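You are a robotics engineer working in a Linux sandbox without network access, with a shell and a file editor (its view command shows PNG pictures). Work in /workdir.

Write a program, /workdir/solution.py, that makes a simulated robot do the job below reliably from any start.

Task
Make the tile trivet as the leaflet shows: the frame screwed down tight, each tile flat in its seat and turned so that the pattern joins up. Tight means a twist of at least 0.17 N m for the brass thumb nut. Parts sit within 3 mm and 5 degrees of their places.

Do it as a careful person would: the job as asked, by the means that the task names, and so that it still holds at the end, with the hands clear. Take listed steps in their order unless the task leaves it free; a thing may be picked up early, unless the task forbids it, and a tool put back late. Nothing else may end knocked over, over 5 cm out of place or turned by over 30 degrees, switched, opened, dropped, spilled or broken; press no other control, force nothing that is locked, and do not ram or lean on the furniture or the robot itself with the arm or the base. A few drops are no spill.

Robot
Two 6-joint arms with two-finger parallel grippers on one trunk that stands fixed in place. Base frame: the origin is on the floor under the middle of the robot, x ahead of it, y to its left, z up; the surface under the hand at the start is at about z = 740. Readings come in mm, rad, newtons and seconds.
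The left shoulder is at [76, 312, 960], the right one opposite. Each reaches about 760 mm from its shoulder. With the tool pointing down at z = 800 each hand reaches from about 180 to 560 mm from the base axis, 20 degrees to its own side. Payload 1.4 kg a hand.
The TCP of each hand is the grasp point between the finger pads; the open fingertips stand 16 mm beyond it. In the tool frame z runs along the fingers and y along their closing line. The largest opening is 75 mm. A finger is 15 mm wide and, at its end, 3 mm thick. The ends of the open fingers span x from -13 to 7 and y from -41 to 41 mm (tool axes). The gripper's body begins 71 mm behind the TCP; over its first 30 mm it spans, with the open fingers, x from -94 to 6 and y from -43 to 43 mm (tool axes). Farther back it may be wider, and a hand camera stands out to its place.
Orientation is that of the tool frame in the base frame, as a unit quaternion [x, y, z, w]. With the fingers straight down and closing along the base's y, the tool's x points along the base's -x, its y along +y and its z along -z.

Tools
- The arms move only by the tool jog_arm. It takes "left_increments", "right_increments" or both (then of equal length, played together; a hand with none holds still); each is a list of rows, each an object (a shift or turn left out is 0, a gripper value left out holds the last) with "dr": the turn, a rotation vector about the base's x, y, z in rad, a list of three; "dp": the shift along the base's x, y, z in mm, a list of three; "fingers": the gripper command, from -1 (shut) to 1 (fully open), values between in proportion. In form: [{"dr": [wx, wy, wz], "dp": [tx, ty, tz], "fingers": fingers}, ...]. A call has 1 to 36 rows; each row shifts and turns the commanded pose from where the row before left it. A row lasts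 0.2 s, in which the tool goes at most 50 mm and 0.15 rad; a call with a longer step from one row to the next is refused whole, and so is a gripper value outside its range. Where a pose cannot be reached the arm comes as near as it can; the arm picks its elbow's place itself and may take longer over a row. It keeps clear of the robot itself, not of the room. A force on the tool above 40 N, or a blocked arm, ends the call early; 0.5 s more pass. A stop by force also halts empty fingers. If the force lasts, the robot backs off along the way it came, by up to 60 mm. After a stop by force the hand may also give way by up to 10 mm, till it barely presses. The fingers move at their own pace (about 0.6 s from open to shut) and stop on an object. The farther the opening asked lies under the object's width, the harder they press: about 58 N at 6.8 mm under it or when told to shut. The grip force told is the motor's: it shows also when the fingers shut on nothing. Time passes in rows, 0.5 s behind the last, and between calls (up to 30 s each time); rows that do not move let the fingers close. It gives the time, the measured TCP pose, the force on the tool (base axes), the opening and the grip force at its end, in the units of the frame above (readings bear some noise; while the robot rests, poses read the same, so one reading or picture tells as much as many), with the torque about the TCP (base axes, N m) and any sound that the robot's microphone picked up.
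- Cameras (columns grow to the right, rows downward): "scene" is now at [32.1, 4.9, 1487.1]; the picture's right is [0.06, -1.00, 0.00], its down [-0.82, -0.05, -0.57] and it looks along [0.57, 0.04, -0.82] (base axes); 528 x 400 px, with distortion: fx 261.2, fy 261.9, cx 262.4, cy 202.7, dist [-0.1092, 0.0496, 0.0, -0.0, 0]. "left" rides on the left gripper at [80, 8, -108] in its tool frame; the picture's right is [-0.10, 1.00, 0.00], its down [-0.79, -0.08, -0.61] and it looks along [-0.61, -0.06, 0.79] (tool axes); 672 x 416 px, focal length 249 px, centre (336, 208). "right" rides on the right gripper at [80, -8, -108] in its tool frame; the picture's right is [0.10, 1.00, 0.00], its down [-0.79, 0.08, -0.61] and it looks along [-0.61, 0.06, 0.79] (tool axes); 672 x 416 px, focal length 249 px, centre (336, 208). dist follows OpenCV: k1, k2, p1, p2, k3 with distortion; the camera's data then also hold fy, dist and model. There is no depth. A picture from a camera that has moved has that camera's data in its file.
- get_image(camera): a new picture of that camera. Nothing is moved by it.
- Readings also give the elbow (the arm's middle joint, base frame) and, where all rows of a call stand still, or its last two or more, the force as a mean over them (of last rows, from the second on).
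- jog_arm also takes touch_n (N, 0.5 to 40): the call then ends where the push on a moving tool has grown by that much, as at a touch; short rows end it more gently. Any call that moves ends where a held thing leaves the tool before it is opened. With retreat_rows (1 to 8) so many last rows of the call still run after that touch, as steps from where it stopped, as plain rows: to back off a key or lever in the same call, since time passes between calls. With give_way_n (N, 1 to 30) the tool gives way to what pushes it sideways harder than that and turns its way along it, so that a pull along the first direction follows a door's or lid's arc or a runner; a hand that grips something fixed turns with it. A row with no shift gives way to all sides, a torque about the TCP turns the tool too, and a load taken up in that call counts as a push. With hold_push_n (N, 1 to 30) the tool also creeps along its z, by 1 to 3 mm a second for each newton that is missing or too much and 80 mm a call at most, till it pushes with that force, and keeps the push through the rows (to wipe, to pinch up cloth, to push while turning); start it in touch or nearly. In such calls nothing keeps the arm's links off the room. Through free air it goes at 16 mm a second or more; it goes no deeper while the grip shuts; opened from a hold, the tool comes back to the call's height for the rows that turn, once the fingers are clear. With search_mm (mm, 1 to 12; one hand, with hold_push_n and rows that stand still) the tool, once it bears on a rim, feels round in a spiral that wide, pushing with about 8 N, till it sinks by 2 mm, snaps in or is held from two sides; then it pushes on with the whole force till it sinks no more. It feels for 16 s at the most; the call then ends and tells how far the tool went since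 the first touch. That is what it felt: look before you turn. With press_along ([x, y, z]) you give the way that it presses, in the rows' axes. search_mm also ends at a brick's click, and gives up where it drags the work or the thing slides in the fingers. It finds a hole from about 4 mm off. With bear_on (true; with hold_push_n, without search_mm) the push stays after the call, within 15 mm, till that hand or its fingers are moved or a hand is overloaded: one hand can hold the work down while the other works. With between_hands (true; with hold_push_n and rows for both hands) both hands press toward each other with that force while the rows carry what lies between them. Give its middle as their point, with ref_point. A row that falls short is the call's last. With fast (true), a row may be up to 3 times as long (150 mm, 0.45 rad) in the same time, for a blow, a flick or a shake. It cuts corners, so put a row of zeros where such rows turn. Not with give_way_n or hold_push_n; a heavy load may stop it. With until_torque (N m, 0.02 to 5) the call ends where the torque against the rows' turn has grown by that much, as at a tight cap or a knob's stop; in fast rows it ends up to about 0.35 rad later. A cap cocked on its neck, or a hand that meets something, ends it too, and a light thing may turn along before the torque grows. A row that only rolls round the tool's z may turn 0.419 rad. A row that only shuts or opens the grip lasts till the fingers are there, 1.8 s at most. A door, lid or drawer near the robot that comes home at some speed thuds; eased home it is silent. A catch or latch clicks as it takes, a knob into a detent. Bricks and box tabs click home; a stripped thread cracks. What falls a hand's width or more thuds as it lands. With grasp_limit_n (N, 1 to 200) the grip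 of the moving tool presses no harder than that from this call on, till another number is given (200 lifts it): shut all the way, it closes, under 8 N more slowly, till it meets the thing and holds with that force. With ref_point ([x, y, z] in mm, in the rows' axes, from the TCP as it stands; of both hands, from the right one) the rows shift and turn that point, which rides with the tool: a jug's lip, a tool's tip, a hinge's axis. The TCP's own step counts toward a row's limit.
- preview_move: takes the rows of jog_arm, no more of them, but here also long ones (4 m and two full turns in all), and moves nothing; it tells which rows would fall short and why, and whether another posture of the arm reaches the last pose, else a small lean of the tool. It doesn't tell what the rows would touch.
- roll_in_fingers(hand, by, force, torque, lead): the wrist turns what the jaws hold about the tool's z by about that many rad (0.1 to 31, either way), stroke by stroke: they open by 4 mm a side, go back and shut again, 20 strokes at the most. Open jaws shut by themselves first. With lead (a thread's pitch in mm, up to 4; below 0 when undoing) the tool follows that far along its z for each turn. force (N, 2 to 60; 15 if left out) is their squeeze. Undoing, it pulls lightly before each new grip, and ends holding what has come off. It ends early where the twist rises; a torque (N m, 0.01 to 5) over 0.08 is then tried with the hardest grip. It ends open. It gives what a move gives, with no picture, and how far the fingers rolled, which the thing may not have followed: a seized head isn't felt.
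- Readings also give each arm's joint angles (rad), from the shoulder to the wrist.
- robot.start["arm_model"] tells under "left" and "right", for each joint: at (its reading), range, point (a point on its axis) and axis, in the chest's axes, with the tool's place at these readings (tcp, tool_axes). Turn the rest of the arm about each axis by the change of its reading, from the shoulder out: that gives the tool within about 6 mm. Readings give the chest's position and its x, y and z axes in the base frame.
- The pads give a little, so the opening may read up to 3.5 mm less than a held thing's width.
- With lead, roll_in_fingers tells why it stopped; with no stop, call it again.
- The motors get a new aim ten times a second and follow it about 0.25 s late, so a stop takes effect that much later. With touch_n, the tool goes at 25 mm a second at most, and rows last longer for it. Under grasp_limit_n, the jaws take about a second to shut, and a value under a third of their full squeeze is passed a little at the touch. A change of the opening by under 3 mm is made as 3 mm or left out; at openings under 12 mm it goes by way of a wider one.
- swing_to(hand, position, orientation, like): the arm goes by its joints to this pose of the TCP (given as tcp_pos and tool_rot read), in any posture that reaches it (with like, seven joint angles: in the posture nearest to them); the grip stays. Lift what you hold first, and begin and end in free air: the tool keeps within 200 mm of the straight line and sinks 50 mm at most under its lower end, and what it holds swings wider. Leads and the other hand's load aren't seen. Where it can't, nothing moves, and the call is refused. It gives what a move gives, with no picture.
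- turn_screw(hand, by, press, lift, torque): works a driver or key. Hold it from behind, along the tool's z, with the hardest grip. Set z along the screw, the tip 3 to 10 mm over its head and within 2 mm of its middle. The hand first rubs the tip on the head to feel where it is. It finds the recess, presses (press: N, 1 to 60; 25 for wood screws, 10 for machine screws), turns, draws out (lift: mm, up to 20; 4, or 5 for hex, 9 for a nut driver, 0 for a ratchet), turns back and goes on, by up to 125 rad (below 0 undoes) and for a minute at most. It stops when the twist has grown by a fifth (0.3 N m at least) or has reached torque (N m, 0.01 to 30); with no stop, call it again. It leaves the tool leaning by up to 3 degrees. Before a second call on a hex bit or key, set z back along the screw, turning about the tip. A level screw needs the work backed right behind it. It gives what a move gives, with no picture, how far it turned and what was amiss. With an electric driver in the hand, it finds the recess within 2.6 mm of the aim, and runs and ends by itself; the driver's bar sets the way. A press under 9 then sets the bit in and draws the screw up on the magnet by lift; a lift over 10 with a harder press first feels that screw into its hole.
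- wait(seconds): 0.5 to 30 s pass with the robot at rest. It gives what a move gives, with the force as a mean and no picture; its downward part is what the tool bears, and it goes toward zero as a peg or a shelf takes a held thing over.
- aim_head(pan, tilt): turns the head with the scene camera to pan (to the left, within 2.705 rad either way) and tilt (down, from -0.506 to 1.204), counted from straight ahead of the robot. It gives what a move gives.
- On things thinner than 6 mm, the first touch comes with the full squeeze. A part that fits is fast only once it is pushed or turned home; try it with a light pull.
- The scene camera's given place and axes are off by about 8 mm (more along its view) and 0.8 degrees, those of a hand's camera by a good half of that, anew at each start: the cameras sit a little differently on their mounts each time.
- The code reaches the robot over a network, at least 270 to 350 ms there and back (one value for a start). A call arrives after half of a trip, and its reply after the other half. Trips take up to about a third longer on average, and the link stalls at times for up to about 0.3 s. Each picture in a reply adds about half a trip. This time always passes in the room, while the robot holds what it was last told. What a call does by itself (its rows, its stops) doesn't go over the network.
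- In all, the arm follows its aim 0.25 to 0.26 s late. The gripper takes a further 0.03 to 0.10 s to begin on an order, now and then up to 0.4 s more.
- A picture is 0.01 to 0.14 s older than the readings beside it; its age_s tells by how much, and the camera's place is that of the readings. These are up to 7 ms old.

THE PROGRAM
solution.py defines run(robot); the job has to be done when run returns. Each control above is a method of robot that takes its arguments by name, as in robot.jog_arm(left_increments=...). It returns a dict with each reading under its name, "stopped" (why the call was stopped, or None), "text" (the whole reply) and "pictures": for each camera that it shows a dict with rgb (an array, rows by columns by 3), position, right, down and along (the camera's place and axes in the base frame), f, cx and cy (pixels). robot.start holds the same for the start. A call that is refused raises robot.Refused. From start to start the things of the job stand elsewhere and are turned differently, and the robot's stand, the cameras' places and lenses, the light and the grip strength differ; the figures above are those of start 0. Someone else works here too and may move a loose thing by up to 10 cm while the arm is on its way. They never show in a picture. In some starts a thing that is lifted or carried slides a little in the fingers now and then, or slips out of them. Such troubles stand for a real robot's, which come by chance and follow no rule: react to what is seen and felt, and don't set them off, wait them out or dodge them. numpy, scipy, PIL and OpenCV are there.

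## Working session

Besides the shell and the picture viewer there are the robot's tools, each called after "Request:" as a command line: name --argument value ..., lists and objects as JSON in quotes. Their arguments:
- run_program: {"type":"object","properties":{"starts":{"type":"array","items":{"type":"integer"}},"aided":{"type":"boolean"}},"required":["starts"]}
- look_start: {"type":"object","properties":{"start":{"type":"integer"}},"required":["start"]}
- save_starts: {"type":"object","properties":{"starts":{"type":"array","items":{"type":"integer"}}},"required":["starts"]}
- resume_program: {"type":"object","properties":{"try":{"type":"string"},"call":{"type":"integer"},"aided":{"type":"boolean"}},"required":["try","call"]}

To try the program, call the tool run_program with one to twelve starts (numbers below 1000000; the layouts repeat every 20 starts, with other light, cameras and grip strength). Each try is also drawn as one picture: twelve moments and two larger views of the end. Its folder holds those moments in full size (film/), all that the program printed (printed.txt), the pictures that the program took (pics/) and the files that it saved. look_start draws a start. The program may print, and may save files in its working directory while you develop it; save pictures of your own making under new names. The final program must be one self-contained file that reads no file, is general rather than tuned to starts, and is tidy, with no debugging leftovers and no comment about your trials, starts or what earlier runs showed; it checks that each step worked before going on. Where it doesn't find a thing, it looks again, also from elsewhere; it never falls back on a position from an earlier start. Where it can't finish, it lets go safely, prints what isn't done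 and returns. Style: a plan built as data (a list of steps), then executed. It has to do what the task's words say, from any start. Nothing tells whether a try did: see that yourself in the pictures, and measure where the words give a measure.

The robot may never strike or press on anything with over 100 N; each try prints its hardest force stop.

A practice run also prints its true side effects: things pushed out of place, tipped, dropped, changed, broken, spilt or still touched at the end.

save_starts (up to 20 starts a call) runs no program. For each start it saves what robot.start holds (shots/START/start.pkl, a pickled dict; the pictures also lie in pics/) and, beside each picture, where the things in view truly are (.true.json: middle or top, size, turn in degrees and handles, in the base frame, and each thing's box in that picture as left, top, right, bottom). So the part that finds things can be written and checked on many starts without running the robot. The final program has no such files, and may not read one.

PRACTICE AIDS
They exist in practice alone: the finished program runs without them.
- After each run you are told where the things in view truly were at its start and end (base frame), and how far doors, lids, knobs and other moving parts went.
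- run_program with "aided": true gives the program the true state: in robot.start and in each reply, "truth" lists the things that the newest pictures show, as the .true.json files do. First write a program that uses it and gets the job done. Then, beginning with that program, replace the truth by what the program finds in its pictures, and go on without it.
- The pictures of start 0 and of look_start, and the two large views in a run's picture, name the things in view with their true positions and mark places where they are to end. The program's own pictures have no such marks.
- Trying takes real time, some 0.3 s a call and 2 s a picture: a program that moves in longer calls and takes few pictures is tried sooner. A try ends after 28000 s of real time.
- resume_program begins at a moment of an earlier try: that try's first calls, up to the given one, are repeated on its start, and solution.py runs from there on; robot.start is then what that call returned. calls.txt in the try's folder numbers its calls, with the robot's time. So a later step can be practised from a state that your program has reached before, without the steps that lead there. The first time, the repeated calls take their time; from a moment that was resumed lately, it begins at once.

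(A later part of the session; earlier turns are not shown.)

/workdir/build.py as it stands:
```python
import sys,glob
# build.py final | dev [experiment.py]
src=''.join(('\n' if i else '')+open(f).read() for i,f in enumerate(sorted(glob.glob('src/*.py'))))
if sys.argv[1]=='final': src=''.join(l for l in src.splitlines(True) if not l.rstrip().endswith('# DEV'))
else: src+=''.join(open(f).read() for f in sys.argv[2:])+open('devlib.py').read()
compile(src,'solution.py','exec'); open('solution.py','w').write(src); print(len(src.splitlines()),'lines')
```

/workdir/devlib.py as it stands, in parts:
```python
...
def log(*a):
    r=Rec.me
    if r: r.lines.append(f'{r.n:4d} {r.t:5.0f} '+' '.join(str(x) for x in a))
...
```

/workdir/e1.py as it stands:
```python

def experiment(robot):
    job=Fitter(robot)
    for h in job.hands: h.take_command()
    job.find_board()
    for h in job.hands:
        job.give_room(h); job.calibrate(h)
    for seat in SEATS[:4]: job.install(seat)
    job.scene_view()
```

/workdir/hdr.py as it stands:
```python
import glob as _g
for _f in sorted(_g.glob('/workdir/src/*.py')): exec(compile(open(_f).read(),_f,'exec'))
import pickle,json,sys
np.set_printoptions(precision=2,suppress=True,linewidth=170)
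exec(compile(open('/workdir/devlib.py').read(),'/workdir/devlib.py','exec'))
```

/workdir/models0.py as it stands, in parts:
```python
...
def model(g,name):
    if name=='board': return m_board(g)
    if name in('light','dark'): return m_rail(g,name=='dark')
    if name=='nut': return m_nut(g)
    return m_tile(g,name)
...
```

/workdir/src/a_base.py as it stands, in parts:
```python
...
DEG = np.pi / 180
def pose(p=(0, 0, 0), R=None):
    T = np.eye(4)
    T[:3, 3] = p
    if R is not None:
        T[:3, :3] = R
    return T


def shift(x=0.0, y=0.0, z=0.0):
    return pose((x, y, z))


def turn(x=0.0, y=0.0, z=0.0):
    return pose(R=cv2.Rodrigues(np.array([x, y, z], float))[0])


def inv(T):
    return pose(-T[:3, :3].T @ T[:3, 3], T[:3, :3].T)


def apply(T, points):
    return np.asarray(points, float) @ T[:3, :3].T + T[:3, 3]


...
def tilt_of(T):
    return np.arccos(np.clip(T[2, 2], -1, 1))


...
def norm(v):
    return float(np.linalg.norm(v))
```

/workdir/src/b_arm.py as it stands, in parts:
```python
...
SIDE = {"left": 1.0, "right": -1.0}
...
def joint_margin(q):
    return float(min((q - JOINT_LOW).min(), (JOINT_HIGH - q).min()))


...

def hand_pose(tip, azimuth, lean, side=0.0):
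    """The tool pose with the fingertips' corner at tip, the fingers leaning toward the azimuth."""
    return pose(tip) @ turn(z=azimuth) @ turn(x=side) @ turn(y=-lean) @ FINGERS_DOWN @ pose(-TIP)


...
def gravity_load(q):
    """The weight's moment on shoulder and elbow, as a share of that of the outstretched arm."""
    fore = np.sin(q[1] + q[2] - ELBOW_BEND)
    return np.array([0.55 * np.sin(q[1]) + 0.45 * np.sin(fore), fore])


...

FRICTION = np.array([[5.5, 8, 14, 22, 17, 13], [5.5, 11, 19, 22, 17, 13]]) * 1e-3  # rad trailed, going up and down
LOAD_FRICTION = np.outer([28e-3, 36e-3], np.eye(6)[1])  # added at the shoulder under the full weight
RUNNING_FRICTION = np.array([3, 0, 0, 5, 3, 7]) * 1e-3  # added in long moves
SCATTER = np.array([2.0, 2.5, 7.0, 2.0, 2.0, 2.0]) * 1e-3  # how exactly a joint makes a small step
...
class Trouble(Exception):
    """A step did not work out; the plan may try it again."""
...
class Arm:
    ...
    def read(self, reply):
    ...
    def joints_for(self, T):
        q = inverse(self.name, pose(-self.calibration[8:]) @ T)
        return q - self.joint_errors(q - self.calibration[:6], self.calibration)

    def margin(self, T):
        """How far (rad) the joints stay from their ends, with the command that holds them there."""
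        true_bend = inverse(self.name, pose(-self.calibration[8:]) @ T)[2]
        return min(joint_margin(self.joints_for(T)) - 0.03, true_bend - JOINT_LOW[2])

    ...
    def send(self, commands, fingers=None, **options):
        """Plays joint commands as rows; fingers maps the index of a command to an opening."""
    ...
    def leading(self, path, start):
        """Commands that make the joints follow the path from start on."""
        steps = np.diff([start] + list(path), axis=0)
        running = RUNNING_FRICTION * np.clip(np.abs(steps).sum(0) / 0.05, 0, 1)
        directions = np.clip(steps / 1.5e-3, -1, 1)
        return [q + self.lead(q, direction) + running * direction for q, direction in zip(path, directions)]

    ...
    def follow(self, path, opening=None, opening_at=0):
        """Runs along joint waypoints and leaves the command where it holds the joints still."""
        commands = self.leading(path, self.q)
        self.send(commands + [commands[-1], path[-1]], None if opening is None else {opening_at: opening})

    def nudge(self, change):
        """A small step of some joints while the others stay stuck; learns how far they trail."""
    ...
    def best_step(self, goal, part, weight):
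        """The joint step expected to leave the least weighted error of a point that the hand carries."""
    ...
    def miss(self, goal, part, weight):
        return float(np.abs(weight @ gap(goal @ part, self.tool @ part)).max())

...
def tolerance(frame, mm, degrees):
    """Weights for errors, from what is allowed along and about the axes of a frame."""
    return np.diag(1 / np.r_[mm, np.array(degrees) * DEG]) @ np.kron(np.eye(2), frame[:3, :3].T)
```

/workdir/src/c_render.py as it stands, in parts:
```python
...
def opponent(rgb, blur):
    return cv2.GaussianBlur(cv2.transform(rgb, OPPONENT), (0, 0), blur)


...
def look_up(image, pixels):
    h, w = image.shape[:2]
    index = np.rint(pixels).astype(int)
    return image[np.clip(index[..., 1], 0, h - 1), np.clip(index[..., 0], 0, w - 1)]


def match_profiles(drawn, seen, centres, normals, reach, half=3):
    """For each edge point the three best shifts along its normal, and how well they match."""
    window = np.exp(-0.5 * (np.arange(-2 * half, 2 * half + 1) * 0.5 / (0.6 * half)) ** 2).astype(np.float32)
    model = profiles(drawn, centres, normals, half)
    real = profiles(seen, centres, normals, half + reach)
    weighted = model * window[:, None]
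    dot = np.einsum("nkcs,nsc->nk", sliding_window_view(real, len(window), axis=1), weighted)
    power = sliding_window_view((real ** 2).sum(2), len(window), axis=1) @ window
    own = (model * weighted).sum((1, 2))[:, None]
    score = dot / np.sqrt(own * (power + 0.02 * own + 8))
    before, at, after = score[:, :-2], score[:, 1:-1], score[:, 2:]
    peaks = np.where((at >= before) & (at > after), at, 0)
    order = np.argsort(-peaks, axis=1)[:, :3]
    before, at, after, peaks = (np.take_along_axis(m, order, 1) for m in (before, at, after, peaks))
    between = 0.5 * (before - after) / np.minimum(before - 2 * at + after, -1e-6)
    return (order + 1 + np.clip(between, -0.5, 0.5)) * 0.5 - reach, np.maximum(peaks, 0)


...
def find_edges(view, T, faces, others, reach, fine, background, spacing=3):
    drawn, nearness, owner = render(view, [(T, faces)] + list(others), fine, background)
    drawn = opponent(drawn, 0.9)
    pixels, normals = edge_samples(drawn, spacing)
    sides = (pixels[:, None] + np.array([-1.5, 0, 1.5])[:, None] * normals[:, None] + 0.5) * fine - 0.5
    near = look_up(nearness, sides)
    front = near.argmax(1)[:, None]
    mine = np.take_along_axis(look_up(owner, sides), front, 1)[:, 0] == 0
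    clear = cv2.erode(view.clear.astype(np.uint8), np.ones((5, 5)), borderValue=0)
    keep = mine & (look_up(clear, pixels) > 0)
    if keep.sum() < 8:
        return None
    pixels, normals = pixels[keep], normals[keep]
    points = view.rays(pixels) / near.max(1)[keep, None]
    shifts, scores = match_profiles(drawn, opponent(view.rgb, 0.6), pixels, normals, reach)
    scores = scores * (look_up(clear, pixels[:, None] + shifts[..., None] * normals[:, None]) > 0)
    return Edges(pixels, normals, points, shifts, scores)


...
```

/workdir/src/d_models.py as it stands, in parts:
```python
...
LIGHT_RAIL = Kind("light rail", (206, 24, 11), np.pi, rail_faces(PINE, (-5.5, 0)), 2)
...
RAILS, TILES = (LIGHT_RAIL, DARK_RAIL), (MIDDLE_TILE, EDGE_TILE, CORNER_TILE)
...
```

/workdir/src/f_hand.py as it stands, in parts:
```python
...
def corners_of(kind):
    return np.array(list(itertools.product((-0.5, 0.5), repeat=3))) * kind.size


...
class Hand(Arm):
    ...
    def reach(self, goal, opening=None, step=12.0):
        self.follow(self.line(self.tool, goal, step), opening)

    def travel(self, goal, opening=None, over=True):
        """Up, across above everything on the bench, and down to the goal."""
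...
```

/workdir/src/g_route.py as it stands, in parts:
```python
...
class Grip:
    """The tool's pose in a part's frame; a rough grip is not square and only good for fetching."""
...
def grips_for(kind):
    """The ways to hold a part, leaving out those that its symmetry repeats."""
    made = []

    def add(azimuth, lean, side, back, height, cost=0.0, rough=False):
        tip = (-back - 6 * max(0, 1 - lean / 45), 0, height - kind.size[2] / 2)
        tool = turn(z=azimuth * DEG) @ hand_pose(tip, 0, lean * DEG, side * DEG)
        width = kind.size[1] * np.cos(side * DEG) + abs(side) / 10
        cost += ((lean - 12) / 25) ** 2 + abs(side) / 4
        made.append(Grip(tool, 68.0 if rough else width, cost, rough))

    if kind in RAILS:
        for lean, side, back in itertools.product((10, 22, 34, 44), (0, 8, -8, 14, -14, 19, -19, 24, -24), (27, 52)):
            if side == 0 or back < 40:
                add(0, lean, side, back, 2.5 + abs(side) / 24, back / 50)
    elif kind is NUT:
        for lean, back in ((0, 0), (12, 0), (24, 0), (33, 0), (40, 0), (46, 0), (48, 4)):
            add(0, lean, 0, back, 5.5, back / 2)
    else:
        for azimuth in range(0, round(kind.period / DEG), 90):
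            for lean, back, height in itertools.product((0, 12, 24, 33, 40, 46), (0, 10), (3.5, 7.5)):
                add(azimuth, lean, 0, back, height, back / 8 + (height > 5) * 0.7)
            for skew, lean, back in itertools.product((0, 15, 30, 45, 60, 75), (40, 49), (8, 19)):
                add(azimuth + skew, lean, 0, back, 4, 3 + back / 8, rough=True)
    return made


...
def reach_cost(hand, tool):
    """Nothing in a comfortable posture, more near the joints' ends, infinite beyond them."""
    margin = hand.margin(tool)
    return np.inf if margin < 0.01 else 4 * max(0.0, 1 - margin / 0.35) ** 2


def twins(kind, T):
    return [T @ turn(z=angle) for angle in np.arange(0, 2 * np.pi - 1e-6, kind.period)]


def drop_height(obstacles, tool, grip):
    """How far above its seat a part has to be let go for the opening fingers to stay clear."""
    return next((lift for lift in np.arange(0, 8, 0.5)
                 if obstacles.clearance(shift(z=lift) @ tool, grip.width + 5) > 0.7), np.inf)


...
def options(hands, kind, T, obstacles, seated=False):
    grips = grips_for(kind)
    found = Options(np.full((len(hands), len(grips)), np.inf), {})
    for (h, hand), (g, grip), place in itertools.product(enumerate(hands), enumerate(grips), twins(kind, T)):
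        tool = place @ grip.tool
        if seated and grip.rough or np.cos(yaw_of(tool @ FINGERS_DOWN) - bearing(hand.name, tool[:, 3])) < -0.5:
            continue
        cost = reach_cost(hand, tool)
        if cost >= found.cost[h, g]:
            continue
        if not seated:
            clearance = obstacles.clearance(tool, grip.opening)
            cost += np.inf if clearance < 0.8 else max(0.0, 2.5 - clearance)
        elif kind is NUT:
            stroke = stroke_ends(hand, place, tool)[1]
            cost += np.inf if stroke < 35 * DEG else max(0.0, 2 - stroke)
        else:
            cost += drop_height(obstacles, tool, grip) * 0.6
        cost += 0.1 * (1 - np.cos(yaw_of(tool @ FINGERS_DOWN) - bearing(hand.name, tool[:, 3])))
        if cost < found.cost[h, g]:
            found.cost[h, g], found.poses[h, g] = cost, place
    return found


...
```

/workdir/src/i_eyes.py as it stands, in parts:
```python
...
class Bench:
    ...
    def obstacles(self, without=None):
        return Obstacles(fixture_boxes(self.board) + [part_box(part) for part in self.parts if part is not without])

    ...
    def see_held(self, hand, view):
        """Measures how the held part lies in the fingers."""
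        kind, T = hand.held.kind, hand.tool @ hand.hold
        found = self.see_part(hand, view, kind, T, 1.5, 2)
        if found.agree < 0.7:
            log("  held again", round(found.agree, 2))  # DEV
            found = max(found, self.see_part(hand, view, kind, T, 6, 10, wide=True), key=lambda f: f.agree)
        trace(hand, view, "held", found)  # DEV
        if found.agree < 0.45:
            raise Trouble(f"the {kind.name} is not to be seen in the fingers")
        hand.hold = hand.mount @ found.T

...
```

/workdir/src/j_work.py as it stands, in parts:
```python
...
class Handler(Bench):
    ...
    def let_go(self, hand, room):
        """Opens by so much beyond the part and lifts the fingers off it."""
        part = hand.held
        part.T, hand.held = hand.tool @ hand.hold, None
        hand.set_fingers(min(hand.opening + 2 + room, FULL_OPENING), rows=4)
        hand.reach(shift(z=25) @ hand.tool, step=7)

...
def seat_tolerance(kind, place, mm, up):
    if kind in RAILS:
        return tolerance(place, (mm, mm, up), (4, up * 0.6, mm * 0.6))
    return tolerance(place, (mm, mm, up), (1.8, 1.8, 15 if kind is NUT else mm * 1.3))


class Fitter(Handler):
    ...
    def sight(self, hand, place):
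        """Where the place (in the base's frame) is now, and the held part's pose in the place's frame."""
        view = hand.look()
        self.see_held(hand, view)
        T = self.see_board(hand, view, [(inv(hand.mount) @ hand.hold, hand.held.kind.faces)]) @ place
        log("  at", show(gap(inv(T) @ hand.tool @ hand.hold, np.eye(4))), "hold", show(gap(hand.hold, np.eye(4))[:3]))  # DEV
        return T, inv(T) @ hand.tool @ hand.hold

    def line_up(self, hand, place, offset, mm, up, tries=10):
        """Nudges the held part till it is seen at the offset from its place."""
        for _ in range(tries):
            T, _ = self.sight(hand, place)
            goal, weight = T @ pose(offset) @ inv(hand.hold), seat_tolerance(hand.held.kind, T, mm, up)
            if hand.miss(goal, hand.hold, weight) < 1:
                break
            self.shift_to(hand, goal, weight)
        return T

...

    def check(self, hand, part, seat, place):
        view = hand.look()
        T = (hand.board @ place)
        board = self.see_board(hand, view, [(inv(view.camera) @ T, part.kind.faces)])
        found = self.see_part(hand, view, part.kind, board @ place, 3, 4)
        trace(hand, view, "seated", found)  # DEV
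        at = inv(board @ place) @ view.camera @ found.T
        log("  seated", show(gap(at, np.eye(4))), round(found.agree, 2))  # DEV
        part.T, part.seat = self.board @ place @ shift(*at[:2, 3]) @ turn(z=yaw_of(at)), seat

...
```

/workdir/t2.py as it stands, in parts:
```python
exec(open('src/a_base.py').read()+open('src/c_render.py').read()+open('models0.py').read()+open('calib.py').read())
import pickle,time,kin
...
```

View /workdir/v/o.png

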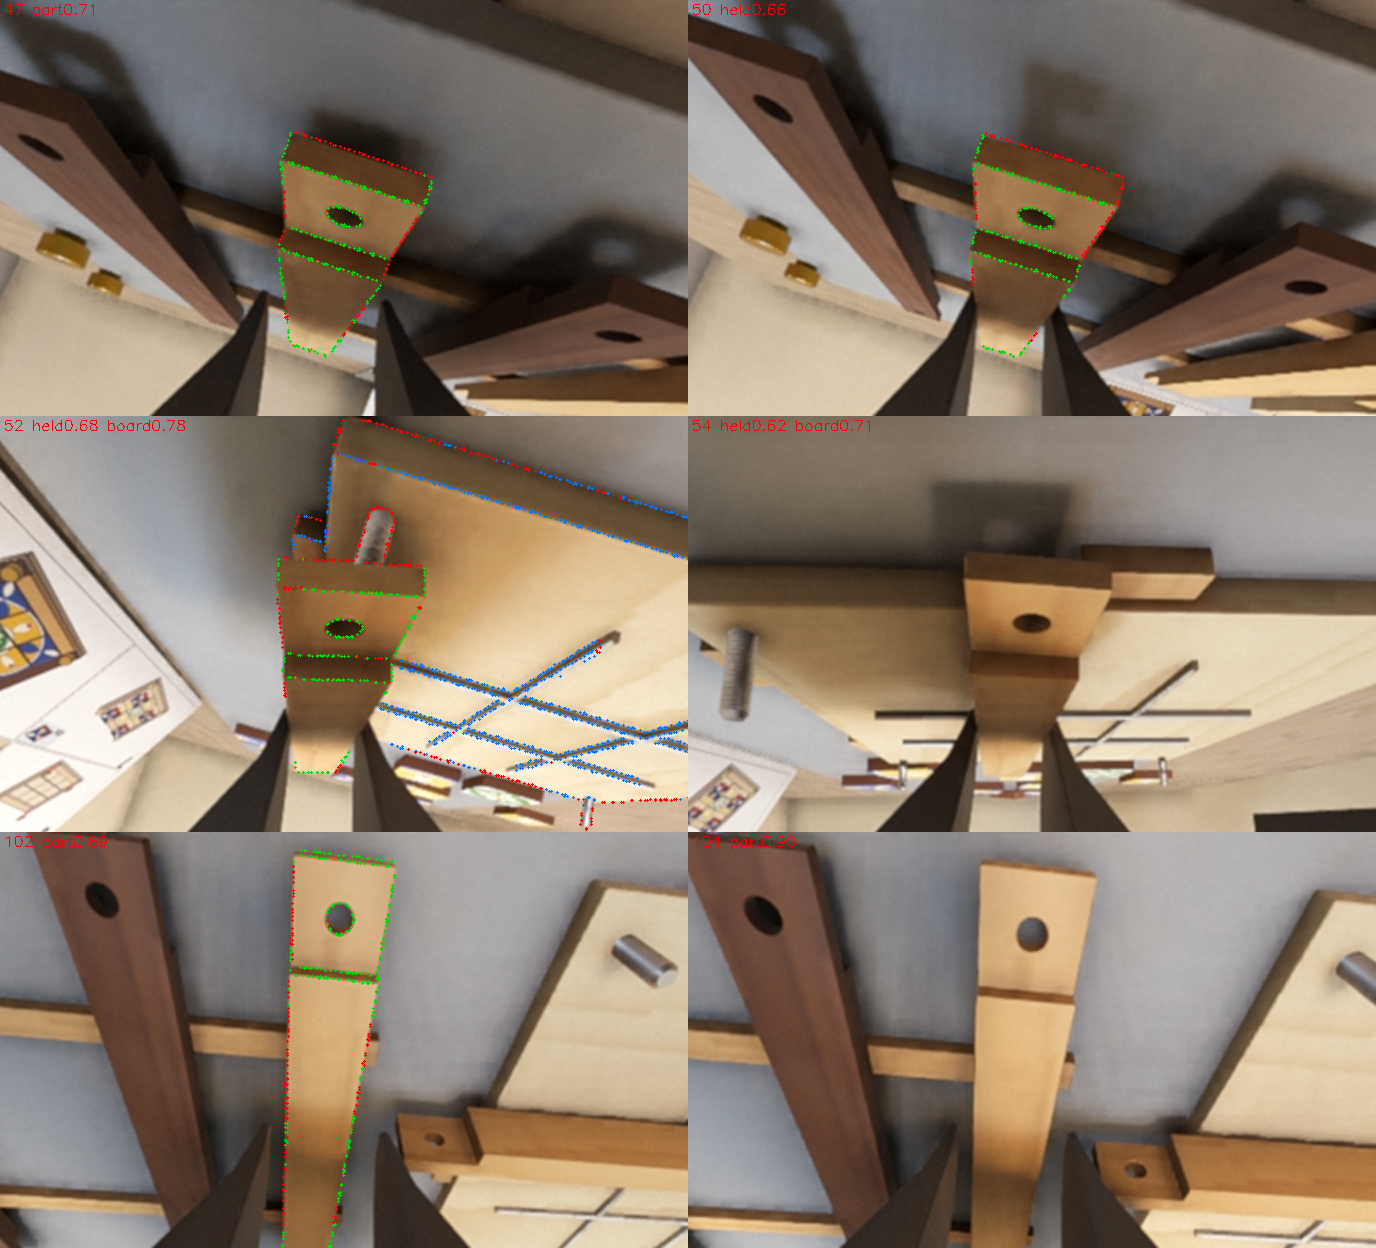

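```bash
cd /workdir; cat > lag.py <<'E'
exec(open('hdr.py').read())
import glob
for pat in sys.argv[1:]:
  for d in sorted(glob.glob(f'runs/{pat}*')):
    M=pickle.load(open(d+'/rec.pkl','rb'))['moves']
    for name in SIDE:
      out={}
      for n,h,q0,c,q1,e in M:
        if h!=name or len(c)<3 or np.ptp(c,axis=0).max()<1e-6 or joint_margin(c[-2])<.01: continue
        lead=c[-2]-c[-1]; nud=len(c)==5 and np.allclose(c[1],c[3])
        for j in range(6):
            if abs(lead[j])<.003 or abs(q1[j]-q0[j])<.001: continue
            s=np.sign(lead[j]); base=(FRICTION+LOAD_FRICTION*abs(gravity_load(q1)[0]))[0 if s>0 else 1,j]
            if abs(lead[j])<.7*(base+e[0 if s>0 else 1,j]): continue
            lag=s*(c[-2,j]-q1[j]); size=abs(q1[j]-q0[j])
            out.setdefault(('nudge' if nud else 'big' if size>.1 else 'mid',s),[[] for _ in range(6)])[j].append((lag-base)*1000)
      for k in sorted(out): print(d[5:],name[0],k[0].ljust(5),'+-'[int(k[1]<0)],' '.join(f'{np.median(a):5.1f}~{1.5*np.median(np.abs(a-np.median(a))):3.1f}({len(a):2d})' if a else ' '*13 for a in out[k]))
E
python3 lag.py 008
```

```text
008_start0 l big   -   0.7~0.0( 1)  -2.7~5.6( 2)   9.4~2.7( 4)   7.3~1.3( 5)  10.6~0.8( 2)   9.9~4.7( 3)
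008_start0 l big   +   2.5~1.1( 3)   5.5~0.7( 3)  -0.8~6.6( 5)   8.8~7.6( 4)   7.2~3.7( 4)   8.7~4.9( 4)
008_start0 l mid   -   3.8~0.6( 4)   4.5~3.4( 2)                                             2.5~0.6( 2)
008_start0 l mid   +                 3.4~0.0( 1)                                                        
008_start0 r big   -   3.0~0.0( 1)                 9.6~1.2( 4)   5.1~4.8( 8)  12.1~1.4( 2)  11.5~6.6( 2)
008_start0 r big   +   2.7~2.2( 2)   1.4~6.6( 5)  -4.9~7.5( 6)  11.6~1.4( 3)  11.1~1.0( 3)   3.5~2.3( 5)
008_start0 r mid   -   4.8~2.1( 6)   1.3~4.0( 5)                 4.8~4.3( 4)   4.1~0.0( 1)  -0.5~1.6( 2)
008_start0 r mid   +   4.3~0.0( 1)   3.6~2.4( 6)  -0.6~3.1( 3)   7.8~0.0( 1)   4.3~6.3( 2)              
008_start0 r nudge -   3.8~0.0( 1)                                             1.8~0.0( 1)              
008_start0 r nudge +                 1.4~0.0( 1)                 7.3~3.6( 2)   6.8~0.0( 1)  -0.6~0.0( 1)
008_start1 l big   -   0.5~0.0( 1)   4.5~6.7( 3)   1.7~7.6( 3)  -5.9~5.3( 3)   9.6~1.8( 2)   7.6~0.5( 3)
008_start1 l big   +   9.3~9.6( 2)   3.1~7.8( 2)   6.1~1.9( 3)   3.4~2.9( 3)   9.6~3.9( 4)  10.0~4.4( 5)
008_start1 l mid   -   2.6~1.2( 3)   7.1~0.0( 1)  -6.0~2.7( 2)   4.1~0.0( 1)                            
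008_start1 l mid   +   3.5~0.3( 3)   7.6~7.8( 3) -23.7~0.0( 1)  -1.3~5.5( 2)   2.0~0.0( 1)              
008_start1 r big   -                 8.5~0.0( 1)   7.3~4.2( 4)   2.6~2.6( 5)  10.0~1.0( 2)   7.9~0.0( 1)
008_start1 r big   +   2.3~1.1( 3)   2.4~1.7( 4)   7.0~5.5( 4)   4.6~4.5( 3)   4.0~1.9( 3)   4.4~4.8( 5)
008_start1 r mid   -   3.8~0.7( 2)   6.2~0.2( 3)                -1.2~1.0( 2)                -0.0~0.0( 1)
008_start1 r mid   +                 1.2~2.2( 3)                -1.8~0.0( 1)                            
008_start1 r nudge -   1.4~0.0( 1)                                             6.7~0.0( 1)              
008_start1 r nudge +                 3.1~0.0( 1)                -4.6~2.6( 2)  -2.0~0.0( 1)              
```

```bash
cd /workdir; python3 - <<'E'
import re
def sub(f,a,b,n=1):
    s=open(f).read(); assert a in s,(f,a); open(f,'w').write(s.replace(a,b) if n==0 else s.replace(a,b,n))
f='src/b_arm.py'
sub(f,"np.array([3, 0, 0, 5, 3, 7])","np.array([3, 2, 2, 5, 6, 6])")
sub(f,"self.send(commands + [commands[-1], path[-1]]","self.send(commands + [commands[-1]] * 2 + [path[-1]]")
sub(f,"np.clip(np.abs(steps).sum(0) / 0.05, 0, 1)","np.clip(np.abs(steps).sum(0) / 0.12, 0, 1)")
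sub(f,"[[5.5, 8, 14, 22, 17, 13], [5.5, 11, 19, 22, 17, 13]]","[[7, 10, 14, 22, 19, 13], [7, 13, 19, 22, 19, 13]]")
f='src/c_render.py'
sub(f,'''def match_profiles(drawn, seen, centres, normals, reach, half=3):
    """For each edge point the three best shifts along its normal, and how well they match."""
''','''def match_profiles(drawn, seen, centres, normals, outline, reach, half=3):
    """For each edge point the three best shifts along its normal, and how well they match.

    On the outline, where the ground's colour isn't known, a step to any colour counts nearly as much.
    """
''')
sub(f,'''    dot = np.einsum("nkcs,nsc->nk", sliding_window_view(real, len(window), axis=1), weighted)
''','''    slides = sliding_window_view(real, len(window), axis=1)
    dot = np.einsum("nkcs,nsc->nk", slides, weighted)
    shape = np.einsum("nsc,nc->ns", weighted, model[:, 2 * half]) / (np.linalg.norm(model[:, 2 * half], axis=1)[:, None] + 1e-6)
    dot = np.maximum(dot, 0.87 * outline[:, None] * np.linalg.norm(np.einsum("nkcs,ns->nkc", slides, shape), axis=2))
''')
sub(f,'''    mine = np.take_along_axis(look_up(owner, sides), front, 1)[:, 0] == 0
''','''    owners = look_up(owner, sides)
    mine = np.take_along_axis(owners, front, 1)[:, 0] == 0
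''')
sub(f,"opponent(view.rgb, 0.6), pixels, normals, reach)","opponent(view.rgb, 0.6), pixels, normals, owners[keep].any(1), reach)")
f='src/g_route.py'
sub(f,'''    def add(azimuth, lean, side, back, height, cost=0.0, rough=False):
        tip = (-back - 6 * max(0, 1 - lean / 45), 0, height - kind.size[2] / 2)
        tool = turn(z=azimuth * DEG) @ hand_pose(tip, 0, lean * DEG, side * DEG)
        width = kind.size[1] * np.cos(side * DEG) + abs(side) / 10
        cost += ((lean - 12) / 25) ** 2 + abs(side) / 4
        made.append(Grip(tool, 68.0 if rough else width, cost, rough))

    if kind in RAILS:
        for lean, side, back in itertools.product((10, 22, 34, 44), (0, 8, -8, 14, -14, 19, -19, 24, -24), (27, 52)):
            if side == 0 or back < 40:
                add(0, lean, side, back, 2.5 + abs(side) / 24, back / 50)
''','''    def add(azimuth, lean, back, height, cost=0.0, rough=False):
        tip = (-back - 6 * max(0, 1 - lean / 45), 0, height - kind.size[2] / 2)
        tool = turn(z=azimuth * DEG) @ hand_pose(tip, 0, lean * DEG)
        made.append(Grip(tool, 68.0 if rough else kind.size[1], cost + ((lean - 12) / 25) ** 2, rough))

    if kind in RAILS:
        for lean, back in itertools.product((10, 22, 34, 44), (27, 42, 60)):
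            add(0, lean, back, 2.6, (back / 50) ** 2)
''')
sub(f,"add(0, lean, 0, back, 5.5","add(0, lean, back, 5.5")
sub(f,"add(azimuth, lean, 0, back","add(azimuth, lean, back")
sub(f,"add(azimuth + skew, lean, 0, back","add(azimuth + skew, lean, back")
sub(f,'''def drop_height(''','''def tipped(kind):
    """How a part may be tipped as it enters, with the cost: a rail can go on its studs a little aslant."""
    angles = [0] + [s * a for a in range(4, 15) for s in (1, -1)] if kind is LIGHT_RAIL else [0]
    return [(shift(z=-5.5) @ turn(x=angle * DEG) @ shift(z=5.5), (angle / 5) ** 2) for angle in angles]


def drop_height(''')
sub(f,'''    for (h, hand), (g, grip), place in itertools.product(enumerate(hands), enumerate(grips), twins(kind, T)):
        tool = place @ grip.tool
''','''    ways = itertools.product(enumerate(hands), enumerate(grips), twins(kind, T), tipped(kind)[:None if seated else 1])
    for (h, hand), (g, grip), place, (tip, cost) in ways:
        tool = place @ tip @ grip.tool
''')
sub(f,"        cost = reach_cost(hand, tool)\n","        cost += reach_cost(hand, tool)\n")
sub('src/b_arm.py','''def hand_pose(tip, azimuth, lean, side=0.0):''','''def hand_pose(tip, azimuth, lean):''')
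sub('src/b_arm.py','''turn(z=azimuth) @ turn(x=side) @ turn(y=-lean)''','''turn(z=azimuth) @ turn(y=-lean)''')
f='src/i_eyes.py'
sub(f,'''        if found.agree < 0.7:
            log("  part again"''','''        if found.agree < 0.62:
            log("  part again"''')
f='src/j_work.py'
s=open(f).read()
a=s.index("    def line_up("); b=s.index("    def check(")
s=s[:a]+'''    def line_up(self, hand, place, tip, offset, mm, up, tries=10):
        """Nudges the held part till it is seen at the offset from its place."""
        for _ in range(tries):
            T, _ = self.sight(hand, place)
            goal, weight = T @ pose(offset) @ tip @ inv(hand.hold), seat_tolerance(hand.held.kind, T, mm, up)
            if hand.miss(goal, hand.hold, weight) < 1:
                break
            if hand.margin(goal) < -0.03:
                raise Trouble(f"the {hand.held.kind.name} has turned in the fingers")
            if np.abs(hand.joints_for(goal) - hand.q).max() > 0.07:
                hand.reach(goal, step=6)
            else:
                hand.nudge(hand.best_step(goal, hand.hold, weight))
        return T

    def lower(self, hand, T):
        """A short way straight down, in which the part may tip a little."""
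        hand.nudge(hand.best_step(T @ inv(hand.hold), hand.hold, tolerance(T, (0.3, 0.3, 0.3), (3, 3, 1))))

    def insert(self, hand, seat, place, grip):
        part, kind = hand.held, seat.kind
        tip, _ = min(tipped(kind), key=lambda way: way[1] + reach_cost(hand, self.board @ place @ way[0] @ inv(hand.hold)))
        slant = tilt_of(tip)
        rest = min(7.0, drop_height(self.obstacles(part), self.board @ place @ inv(hand.hold), grip))
        rest = max(rest, 12 * np.sin(slant)) if slant < 9.5 * DEG else seat.entry - 6
        log("INSERT", seat.name, "rest", rest, "slant", slant / DEG)  # DEV
        hand.travel(self.board @ place @ shift(z=seat.entry + 9) @ tip @ inv(hand.hold))
        for attempt in range(4):
            self.line_up(hand, place, tip, (0, 0, seat.entry + 5), 1.5, 2)
            T = self.line_up(hand, place, tip, (0, 0, seat.entry + 2), 0.5, 1)
            self.lower(hand, T @ shift(z=max(seat.entry - 5, rest - 1)) @ tip)
            T, at = self.sight(hand, place)
            if apply(at @ inv(tip), corners_of(kind) * [1, kind not in RAILS, 1])[:, 2].max() < kind.size[2] / 2 + max(seat.entry - 1.5, rest + 1):
                break
        else:
            raise Trouble(f"the {seat.name} does not go in")
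        hand.reach(T @ shift(z=rest - 1) @ tip @ inv(hand.hold), step=4)
        self.sight(hand, place)
        self.let_go(hand, 5)
        self.check(hand, part, seat, place)

'''+s[b:]
open(f,'w').write(s)
E
python3 build.py dev e1.py
```

```text
1610 lines
```

Request:
run_program --starts '[0,1,13]'

```text
start 0: the program ran to its end; ended at 202 s after 128 calls; force stops 0; side effects: trivet rail2 is still touched; picture: runs/009_start0/film.png
truly, at the start (base frame, mm): light frame rail middle [533.0, -143.0, 760.0], turned 0.0 degrees; light frame rail middle [533.0, -255.0, 760.0], turned 0.0 degrees; dark frame rail middle [533.0, -199.0, 760.0], turned 0.0 degrees; dark frame rail middle [533.0, -311.0, 760.0], turned 0.0 degrees; middle tile middle [466.0, 195.0, 754.0], turned 91.0 degrees; edge tile middle [364.0, 341.0, 746.0], turned -4.0 degrees; edge tile middle [505.0, 303.0, 754.0], turned -94.0 degrees; edge tile middle [530.0, 208.0, 754.0], turned -178.0 degrees; edge tile middle [631.0, 179.0, 754.0], turned -75.0 degrees; corner tile middle [528.0, 480.0, 752.0], turned -139.0 degrees; corner tile middle [490.0, 392.0, 754.0], turned -80.0 degrees; corner tile middle [691.0, 287.0, 754.0], turned 180.0 degrees; corner tile middle [574.0, 368.0, 754.0], turned -9.0 degrees; brass thumb nut middle [441.0, -407.0, 756.0], turned -55.0 degrees; brass thumb nut middle [512.0, -416.0, 756.0], turned 60.0 degrees; brass thumb nut middle [590.0, -398.0, 756.0], turned 38.0 degrees
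truly, at the end (base frame, mm): light frame rail middle [533.0, -143.0, 760.0], turned 0.0 degrees; light frame rail middle [615.0, 22.0, 783.0], turned 90.0 degrees; dark frame rail middle [533.0, -199.0, 760.0], turned 0.0 degrees; dark frame rail middle [533.0, -311.0, 760.0], turned 0.0 degrees; middle tile middle [466.0, 195.0, 754.0], turned 91.0 degrees; edge tile middle [364.0, 341.0, 746.0], turned -4.0 degrees; edge tile middle [505.0, 303.0, 754.0], turned -94.0 degrees; edge tile middle [530.0, 208.0, 754.0], turned -178.0 degrees; edge tile middle [631.0, 179.0, 754.0], turned -75.0 degrees; corner tile middle [528.0, 480.0, 752.0], turned -139.0 degrees; corner tile middle [490.0, 392.0, 754.0], turned -80.0 degrees; corner tile middle [691.0, 287.0, 754.0], turned 180.0 degrees; corner tile middle [574.0, 368.0, 754.0], turned -9.0 degrees; brass thumb nut middle [441.0, -407.0, 756.0], turned -55.0 degrees; brass thumb nut middle [512.0, -416.0, 756.0], turned 60.0 degrees; brass thumb nut middle [590.0, -398.0, 756.0], turned 38.0 degrees
~^^^
  File "solution.py", line 1561, in experiment
    for seat in SEATS[:4]: job.install(seat)
                           ~~~~~~~~~~~^^^^^^
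  File "solution.py", line 1548, in install
    return self.insert(move.hand, seat, inv(self.board) @ move.end, move.grip)
           ~~~~~~~~~~~^^^^^^^^^^^^^^^^^^^^^^^^^^^^^^^^^^^^^^^^^^^^^^^^^^^^^^^^
  File "solution.py", line 1513, in insert
    self.line_up(hand, place, tip, (0, 0, seat.entry + 5), 1.5, 2)
    ~~~~~~~~~~~~^^^^^^^^^^^^^^^^^^^^^^^^^^^^^^^^^^^^^^^^^^^^^^^^^^
  File "solution.py", line 1493, in line_up
    raise Trouble(f"the {hand.held.kind.name} has turned in the fingers")
<run_path>.Trouble: the light rail has turned in the fingers

calls 128 time 201.4 cpu 18

start 1: the program ran to its end; ended at 51 s after 21 calls; force stops 0; side effects: none; picture: runs/009_start1/film.png
truly, at the start (base frame, mm): light frame rail middle [533.0, -243.0, 760.0], turned 0.0 degrees; light frame rail middle [533.0, -355.0, 760.0], turned 0.0 degrees; dark frame rail middle [533.0, -299.0, 760.0], turned 0.0 degrees; dark frame rail middle [533.0, -411.0, 760.0], turned 0.0 degrees; middle tile middle [448.0, 108.0, 754.0], turned -86.0 degrees; edge tile middle [410.0, 270.0, 753.0], turned 130.0 degrees; edge tile middle [454.0, 375.0, 753.0], turned 87.0 degrees; edge tile middle [530.0, 108.0, 754.0], turned -178.0 degrees; edge tile middle [688.0, -36.0, 754.0], turned -99.0 degrees; corner tile middle [424.0, 194.0, 754.0], turned -97.0 degrees; corner tile middle [528.0, 258.0, 754.0], turned 178.0 degrees; corner tile middle [651.0, 220.0, 754.0], turned -139.0 degrees; corner tile middle [589.0, 375.0, 753.0], turned 57.0 degrees; brass thumb nut middle [509.0, -515.0, 756.0], turned -99.0 degrees; brass thumb nut middle [279.0, -510.0, 748.0], turned 109.0 degrees; brass thumb nut middle [670.0, -429.0, 756.0], turned -122.0 degrees
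truly, at the end (base frame, mm): light frame rail middle [533.0, -243.0, 760.0], turned 0.0 degrees; light frame rail middle [533.0, -355.0, 760.0], turned 0.0 degrees; dark frame rail middle [533.0, -299.0, 760.0], turned 0.0 degrees; dark frame rail middle [533.0, -411.0, 760.0], turned 0.0 degrees; middle tile middle [448.0, 108.0, 754.0], turned -86.0 degrees; edge tile middle [410.0, 270.0, 753.0], turned 130.0 degrees; edge tile middle [454.0, 375.0, 753.0], turned 87.0 degrees; edge tile middle [530.0, 108.0, 754.0], turned -178.0 degrees; edge tile middle [688.0, -36.0, 754.0], turned -99.0 degrees; corner tile middle [424.0, 194.0, 754.0], turned -97.0 degrees; corner tile middle [528.0, 258.0, 754.0], turned 178.0 degrees; corner tile middle [651.0, 220.0, 754.0], turned -139.0 degrees; corner tile middle [589.0, 375.0, 753.0], turned 57.0 degrees; brass thumb nut middle [509.0, -515.0, 756.0], turned -99.0 degrees; brass thumb nut middle [279.0, -510.0, 748.0], turned 109.0 degrees; brass thumb nut middle [670.0, -429.0, 756.0], turned -122.0 degrees
^^^^^^^^^^^^^^^
  File "solution.py", line 261, in follow
    self.send(commands + [commands[-1]] * 2 + [path[-1]], None if opening is None else {opening_at: opening})
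    ~~~~~~~~~^^^^^^^^^^^^^^^^^^^^^^^^^^^^^^^^^^^^^^^^^^^^^^^^^^^^^^^^^^^^^^^^^^^^^^^^^^^^^^^^^^^^^^^^^^^^^^^^
  File "solution.py", line 1602, in _logged
    q0=self.q.copy(); e=self.extra_lag.copy(); _send(self,c,*a,**k)
                                               ~~~~~^^^^^^^^^^^^^^^
  File "solution.py", line 227, in send
    raise Trouble(f"the {self.name} arm was stopped: {why}")
<run_path>.Trouble: the left arm was stopped: stopped in row 22 (left hand): the arm was blocked; the commanded pose is now the measured one

calls 21 time 50.4 cpu 12

start 13: the program ran to its end; ended at 384 s after 255 calls; force stops 0; side effects: trivet rail2 is still touched; picture: runs/009_start13/film.png
truly, at the start (base frame, mm): light frame rail middle [533.0, -93.0, 760.0], turned 0.0 degrees; light frame rail middle [533.0, -205.0, 760.0], turned 0.0 degrees; dark frame rail middle [533.0, -149.0, 760.0], turned 0.0 degrees; dark frame rail middle [533.0, -261.0, 760.0], turned 0.0 degrees; middle tile middle [448.0, 258.0, 754.0], turned -86.0 degrees; edge tile middle [423.0, 489.0, 754.0], turned -73.0 degrees; edge tile middle [257.0, 377.0, 746.0], turned -72.0 degrees; edge tile middle [530.0, 303.0, 754.0], turned -151.0 degrees; edge tile middle [650.0, 223.0, 754.0], turned -67.0 degrees; corner tile middle [454.0, 380.0, 754.0], turned -87.0 degrees; corner tile middle [530.0, 430.0, 754.0], turned -87.0 degrees; corner tile middle [694.0, 353.0, 754.0], turned 71.0 degrees; corner tile middle [631.0, 501.0, 754.0], turned 142.0 degrees; brass thumb nut middle [399.0, -197.0, 748.0], turned -73.0 degrees; brass thumb nut middle [373.0, -391.0, 748.0], turned 173.0 degrees; brass thumb nut middle [662.0, -317.0, 756.0], turned 134.0 degrees
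truly, at the end (base frame, mm): light frame rail middle [623.0, 76.0, 763.0], turned -90.0 degrees; light frame rail middle [440.0, 76.0, 782.0], turned 89.0 degrees; dark frame rail middle [533.0, -149.0, 760.0], turned 0.0 degrees; dark frame rail middle [533.0, -261.0, 760.0], turned 0.0 degrees; middle tile middle [448.0, 258.0, 754.0], turned -86.0 degrees; edge tile middle [423.0, 489.0, 754.0], turned -73.0 degrees; edge tile middle [257.0, 377.0, 746.0], turned -72.0 degrees; edge tile middle [530.0, 303.0, 754.0], turned -151.0 degrees; edge tile middle [650.0, 223.0, 754.0], turned -67.0 degrees; corner tile middle [454.0, 380.0, 754.0], turned -87.0 degrees; corner tile middle [530.0, 430.0, 754.0], turned -87.0 degrees; corner tile middle [694.0, 353.0, 754.0], turned 71.0 degrees; corner tile middle [631.0, 501.0, 754.0], turned 142.0 degrees; brass thumb nut middle [399.0, -197.0, 748.0], turned -73.0 degrees; brass thumb nut middle [373.0, -391.0, 748.0], turned 173.0 degrees; brass thumb nut middle [675.0, -238.0, 756.0], turned 120.0 degrees
Traceback (most recent call last):
  File "solution.py", line 1608, in run
    try: (globals().get('experiment') or _run)(r)
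         ~~~~~~~~~~~~~~~~~~~~~~~~~~~~~~~~~~~~~^^^
  File "solution.py", line 1561, in experiment
    for seat in SEATS[:4]: job.install(seat)
                           ~~~~~~~~~~~^^^^^^
  File "solution.py", line 1548, in install
    return self.insert(move.hand, seat, inv(self.board) @ move.end, move.grip)
           ~~~~~~~~~~~^^^^^^^^^^^^^^^^^^^^^^^^^^^^^^^^^^^^^^^^^^^^^^^^^^^^^^^^
  File "solution.py", line 1520, in insert
    raise Trouble(f"the {seat.name} does not go in")
<run_path>.Trouble: the near rail does not go in

calls 255 time 382.8 cpu 25
```

```bash
cd /workdir
grep -v "found\|cal " runs/009_start0/log.txt | sed -n 3,60p | cut -c1-150; echo; grep -v found runs/009_start1/log.txt | head -14| cut -c1-190
```

```text
  36    78 calibration [ 11.   15.7   2.   40.1 -39.1   4.9  -3.6  -6.5  17.5  12.    0.8] [0.2 -0.1 0.1 | -0.0 -0.1 0.0]
  36    78 TAKE light rail right lean44 side0 az0 tip[-60.1   0.   -2.9] final cost11.3
  38    86   with right lean44 side0 az0 tip[-60.1   0.   -2.9] final cost11.3 [542.2 -246.9 758.7 | -0.3 0.3 -0.1]
  40    88   tip off [0.8 0.9 1.5 | 0.1 0.3 0.0]
  42    91   tip off [0.6 0.8 0.7 | 0.1 0.1 -0.0]
  43    93   closed 22.9 58.0
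  45    96   hold off [0.8 -0.3 0.6 | 0.0 0.2 0.4] 22.9
  45    96 INSERT far rail rest 15.0 slant 10.000000000000012
  48   105   at [-4.2 2.1 24.4 | -8.5 -0.3 -0.4] hold [-39.1 -0.1 56.1]
  50   108   at [-3.0 3.9 22.2 | -8.5 -0.3 0.1] hold [-39.1 -0.1 56.0]
  52   110   at [0.2 -3.3 34.3 | -10.4 -1.0 -0.1] hold [-39.2 -0.0 56.4]
  54   112   at [-1.5 2.8 23.6 | -8.8 -0.6 -0.0] hold [-39.1 -0.1 56.1]
  56   115   at [-0.5 3.3 23.6 | -8.5 -0.9 0.1] hold [-39.1 -0.1 56.2]
  58   117   at [-0.7 3.6 23.0 | -8.6 -0.9 0.1] hold [-39.1 -0.1 56.1]
  60   120   at [-0.4 0.6 23.4 | -9.3 -0.9 0.1] hold [-39.1 0.0 56.1]
  62   122   at [-0.2 0.9 29.9 | -9.2 -0.9 0.1] hold [-39.3 0.1 56.5]
  64   125   at [1.0 -4.8 40.2 | -11.4 0.1 -0.1] hold [-39.3 0.1 56.7]
  66   127   at [-0.5 0.5 25.9 | -9.6 0.5 -0.1] hold [-39.3 0.0 56.5]
  67   127   at [-0.6 0.5 25.9 | -9.5 0.5 -0.1] hold [-39.2 -0.0 56.3]
  69   130   at [0.5 0.5 21.0 | -10.0 -0.4 0.2] hold [-39.3 0.1 55.7]
  71   132   at [2.1 -3.3 32.1 | -11.0 -0.7 0.1] hold [-39.5 0.1 56.1]
  73   135   at [0.2 0.6 20.5 | -9.8 -0.1 0.2] hold [-39.3 0.1 55.7]
  75   137   at [0.8 -0.3 29.8 | -9.8 -0.2 0.1] hold [-39.5 0.1 56.0]
  77   140   at [-0.6 1.2 20.5 | -9.2 -0.0 0.0] hold [-39.5 -0.0 55.5]
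  79   142   at [-0.5 2.0 25.6 | -9.0 -0.1 0.0] hold [-39.7 0.0 55.8]
  81   144   at [-0.2 0.6 20.5 | -9.4 -0.1 0.1] hold [-39.5 0.2 55.5]
  83   147   at [-2.3 6.3 20.5 | -7.6 0.4 -0.1] hold [-39.4 0.2 55.6]
  85   150   at [-0.4 -2.6 22.0 | -10.8 -0.5 -0.1] hold [-39.7 0.4 55.1]
  88   154   at [1.2 -1.0 21.7 | -10.2 0.4 -0.2] hold [-39.7 0.4 55.1]
  89   154   at [1.2 -1.0 21.7 | -10.2 0.4 -0.2] hold [-39.8 0.4 55.1]
  91   157   at [0.5 2.2 20.1 | -9.8 -0.1 -0.1] hold [-40.4 0.2 54.6]
  93   159   at [-0.8 0.4 21.0 | -10.2 0.3 -0.1] hold [-40.3 0.3 54.6]
  95   162   at [-1.3 6.1 19.6 | -9.1 -0.0 0.1] hold [-40.6 0.2 54.4]
  97   164   at [0.8 -0.6 26.9 | -10.6 -0.6 -0.1] hold [-40.8 0.2 54.5]
  99   166   at [0.6 -0.5 26.9 | -10.6 -0.5 -0.0] hold [-40.8 0.2 54.5]
 100   166   at [0.6 -0.6 26.9 | -10.5 -0.5 -0.1] hold [-40.7 0.2 54.5]
 102   169   at [1.0 -2.4 30.8 | -11.1 -0.6 -0.1] hold [-40.7 0.2 54.5]
 104   172   at [-1.3 4.2 19.8 | -9.3 -0.1 0.0] hold [-40.6 0.3 54.3]
 106   174   at [-0.2 1.5 23.9 | -10.3 -0.4 -0.0] hold [-40.7 0.2 54.5]
 108   177   at [-1.4 3.9 19.9 | -9.6 -0.0 -0.0] hold [-40.4 0.2 54.3]
 110   179   at [0.0 3.5 22.0 | -9.7 -0.5 0.1] hold [-40.6 0.2 54.4]
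 112   181   at [-0.8 3.6 20.1 | -9.8 -0.2 -0.0] hold [-40.6 0.2 54.5]
 114   184   at [1.0 -1.0 26.4 | -11.1 -0.6 -0.0] hold [-40.7 0.3 54.6]
 116   186   at [0.1 1.6 20.4 | -10.2 -0.2 0.0] hold [-40.5 0.3 54.5]
 118   189   at [-0.6 2.8 20.2 | -9.9 -0.1 0.0] hold [-40.5 0.2 54.4]
 121   193   at [-0.1 -0.4 22.0 | -11.4 1.0 -0.1] hold [-40.8 0.2 54.0]
 122   193   at [-0.1 -0.3 22.0 | -11.3 1.0 -0.1] hold [-40.8 0.3 54.0]
 124   196   at [4.2 0.2 30.6 | -11.5 -0.6 0.2] hold [-41.3 0.2 54.0]
 126   199   at [0.6 4.0 21.8 | -10.1 0.2 0.1] hold [-41.1 0.3 54.0]
 128   201   at [-0.4 9.4 19.1 | -9.0 -0.0 0.3] hold [-41.1 0.3 53.8]
 128   201 Traceback (most recent call last):
  File "solution.py", line 1608, in run
    try: (globals().get('experiment') or _run)(r)
         ~~~~~~~~~~~~~~~~~~~~~~~~~~~~~~~~~~~~~^^^
  File "solution.py", line 1561, in experiment
    for seat in SEATS[:4]: job.install(seat)
                           ~~~~~~~~~~~^^^^^^
  File "solution.py", line 1548, in install

   4     7 board 0.7632710933685303 [530. -84. 757.] 0.8788927335640139 [527.5 -84.7 756.5]
   7    24 cal left 0 20 0.98 793 [7.8 7.8 3.7 | -0.7 0.2 1.4]
   9    27 cal left 0 12 0.98 856 [-2.5 -1.4 -0.2 | -0.0 0.2 -0.2]
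  11    31 cal left 50 22 0.84 831 [-1.0 -1.3 -1.0 | -0.3 -0.1 -0.3]
  13    33 cal left 45 42 0.88 1127 [1.3 -1.1 2.2 | -0.4 -0.3 0.2]
  15    37 cal left 0 42 0.9 993 [0.3 -1.1 1.1 | -0.2 -0.0 0.3]
  17    41 cal left -45 42 0.92 688 [-0.7 -3.1 -0.1 | -0.3 -0.1 -0.2]
  19    44 cal left -50 22 0.93 851 [-3.9 1.4 -5.0 | 0.4 0.5 -0.1]
  19    44 calibration [-16.1   1.8   5.1 -11.5   8.6   9.2   5.6   5.2  -1.1  -1.4   2.6] [0.0 -0.1 -0.0 | -0.1 -0.0 0.0]
  20    49 STOPPED stopped in row 22 (left hand): the arm was blocked; the commanded pose is now the measured one
  21    50 Traceback (most recent call last):
  File "solution.py", line 1608, in run
    try: (globals().get('experiment') or _run)(r)
         ~~~~~~~~~~~~~~~~~~~~~~~~~~~~~~~~~~~~~^^^
```

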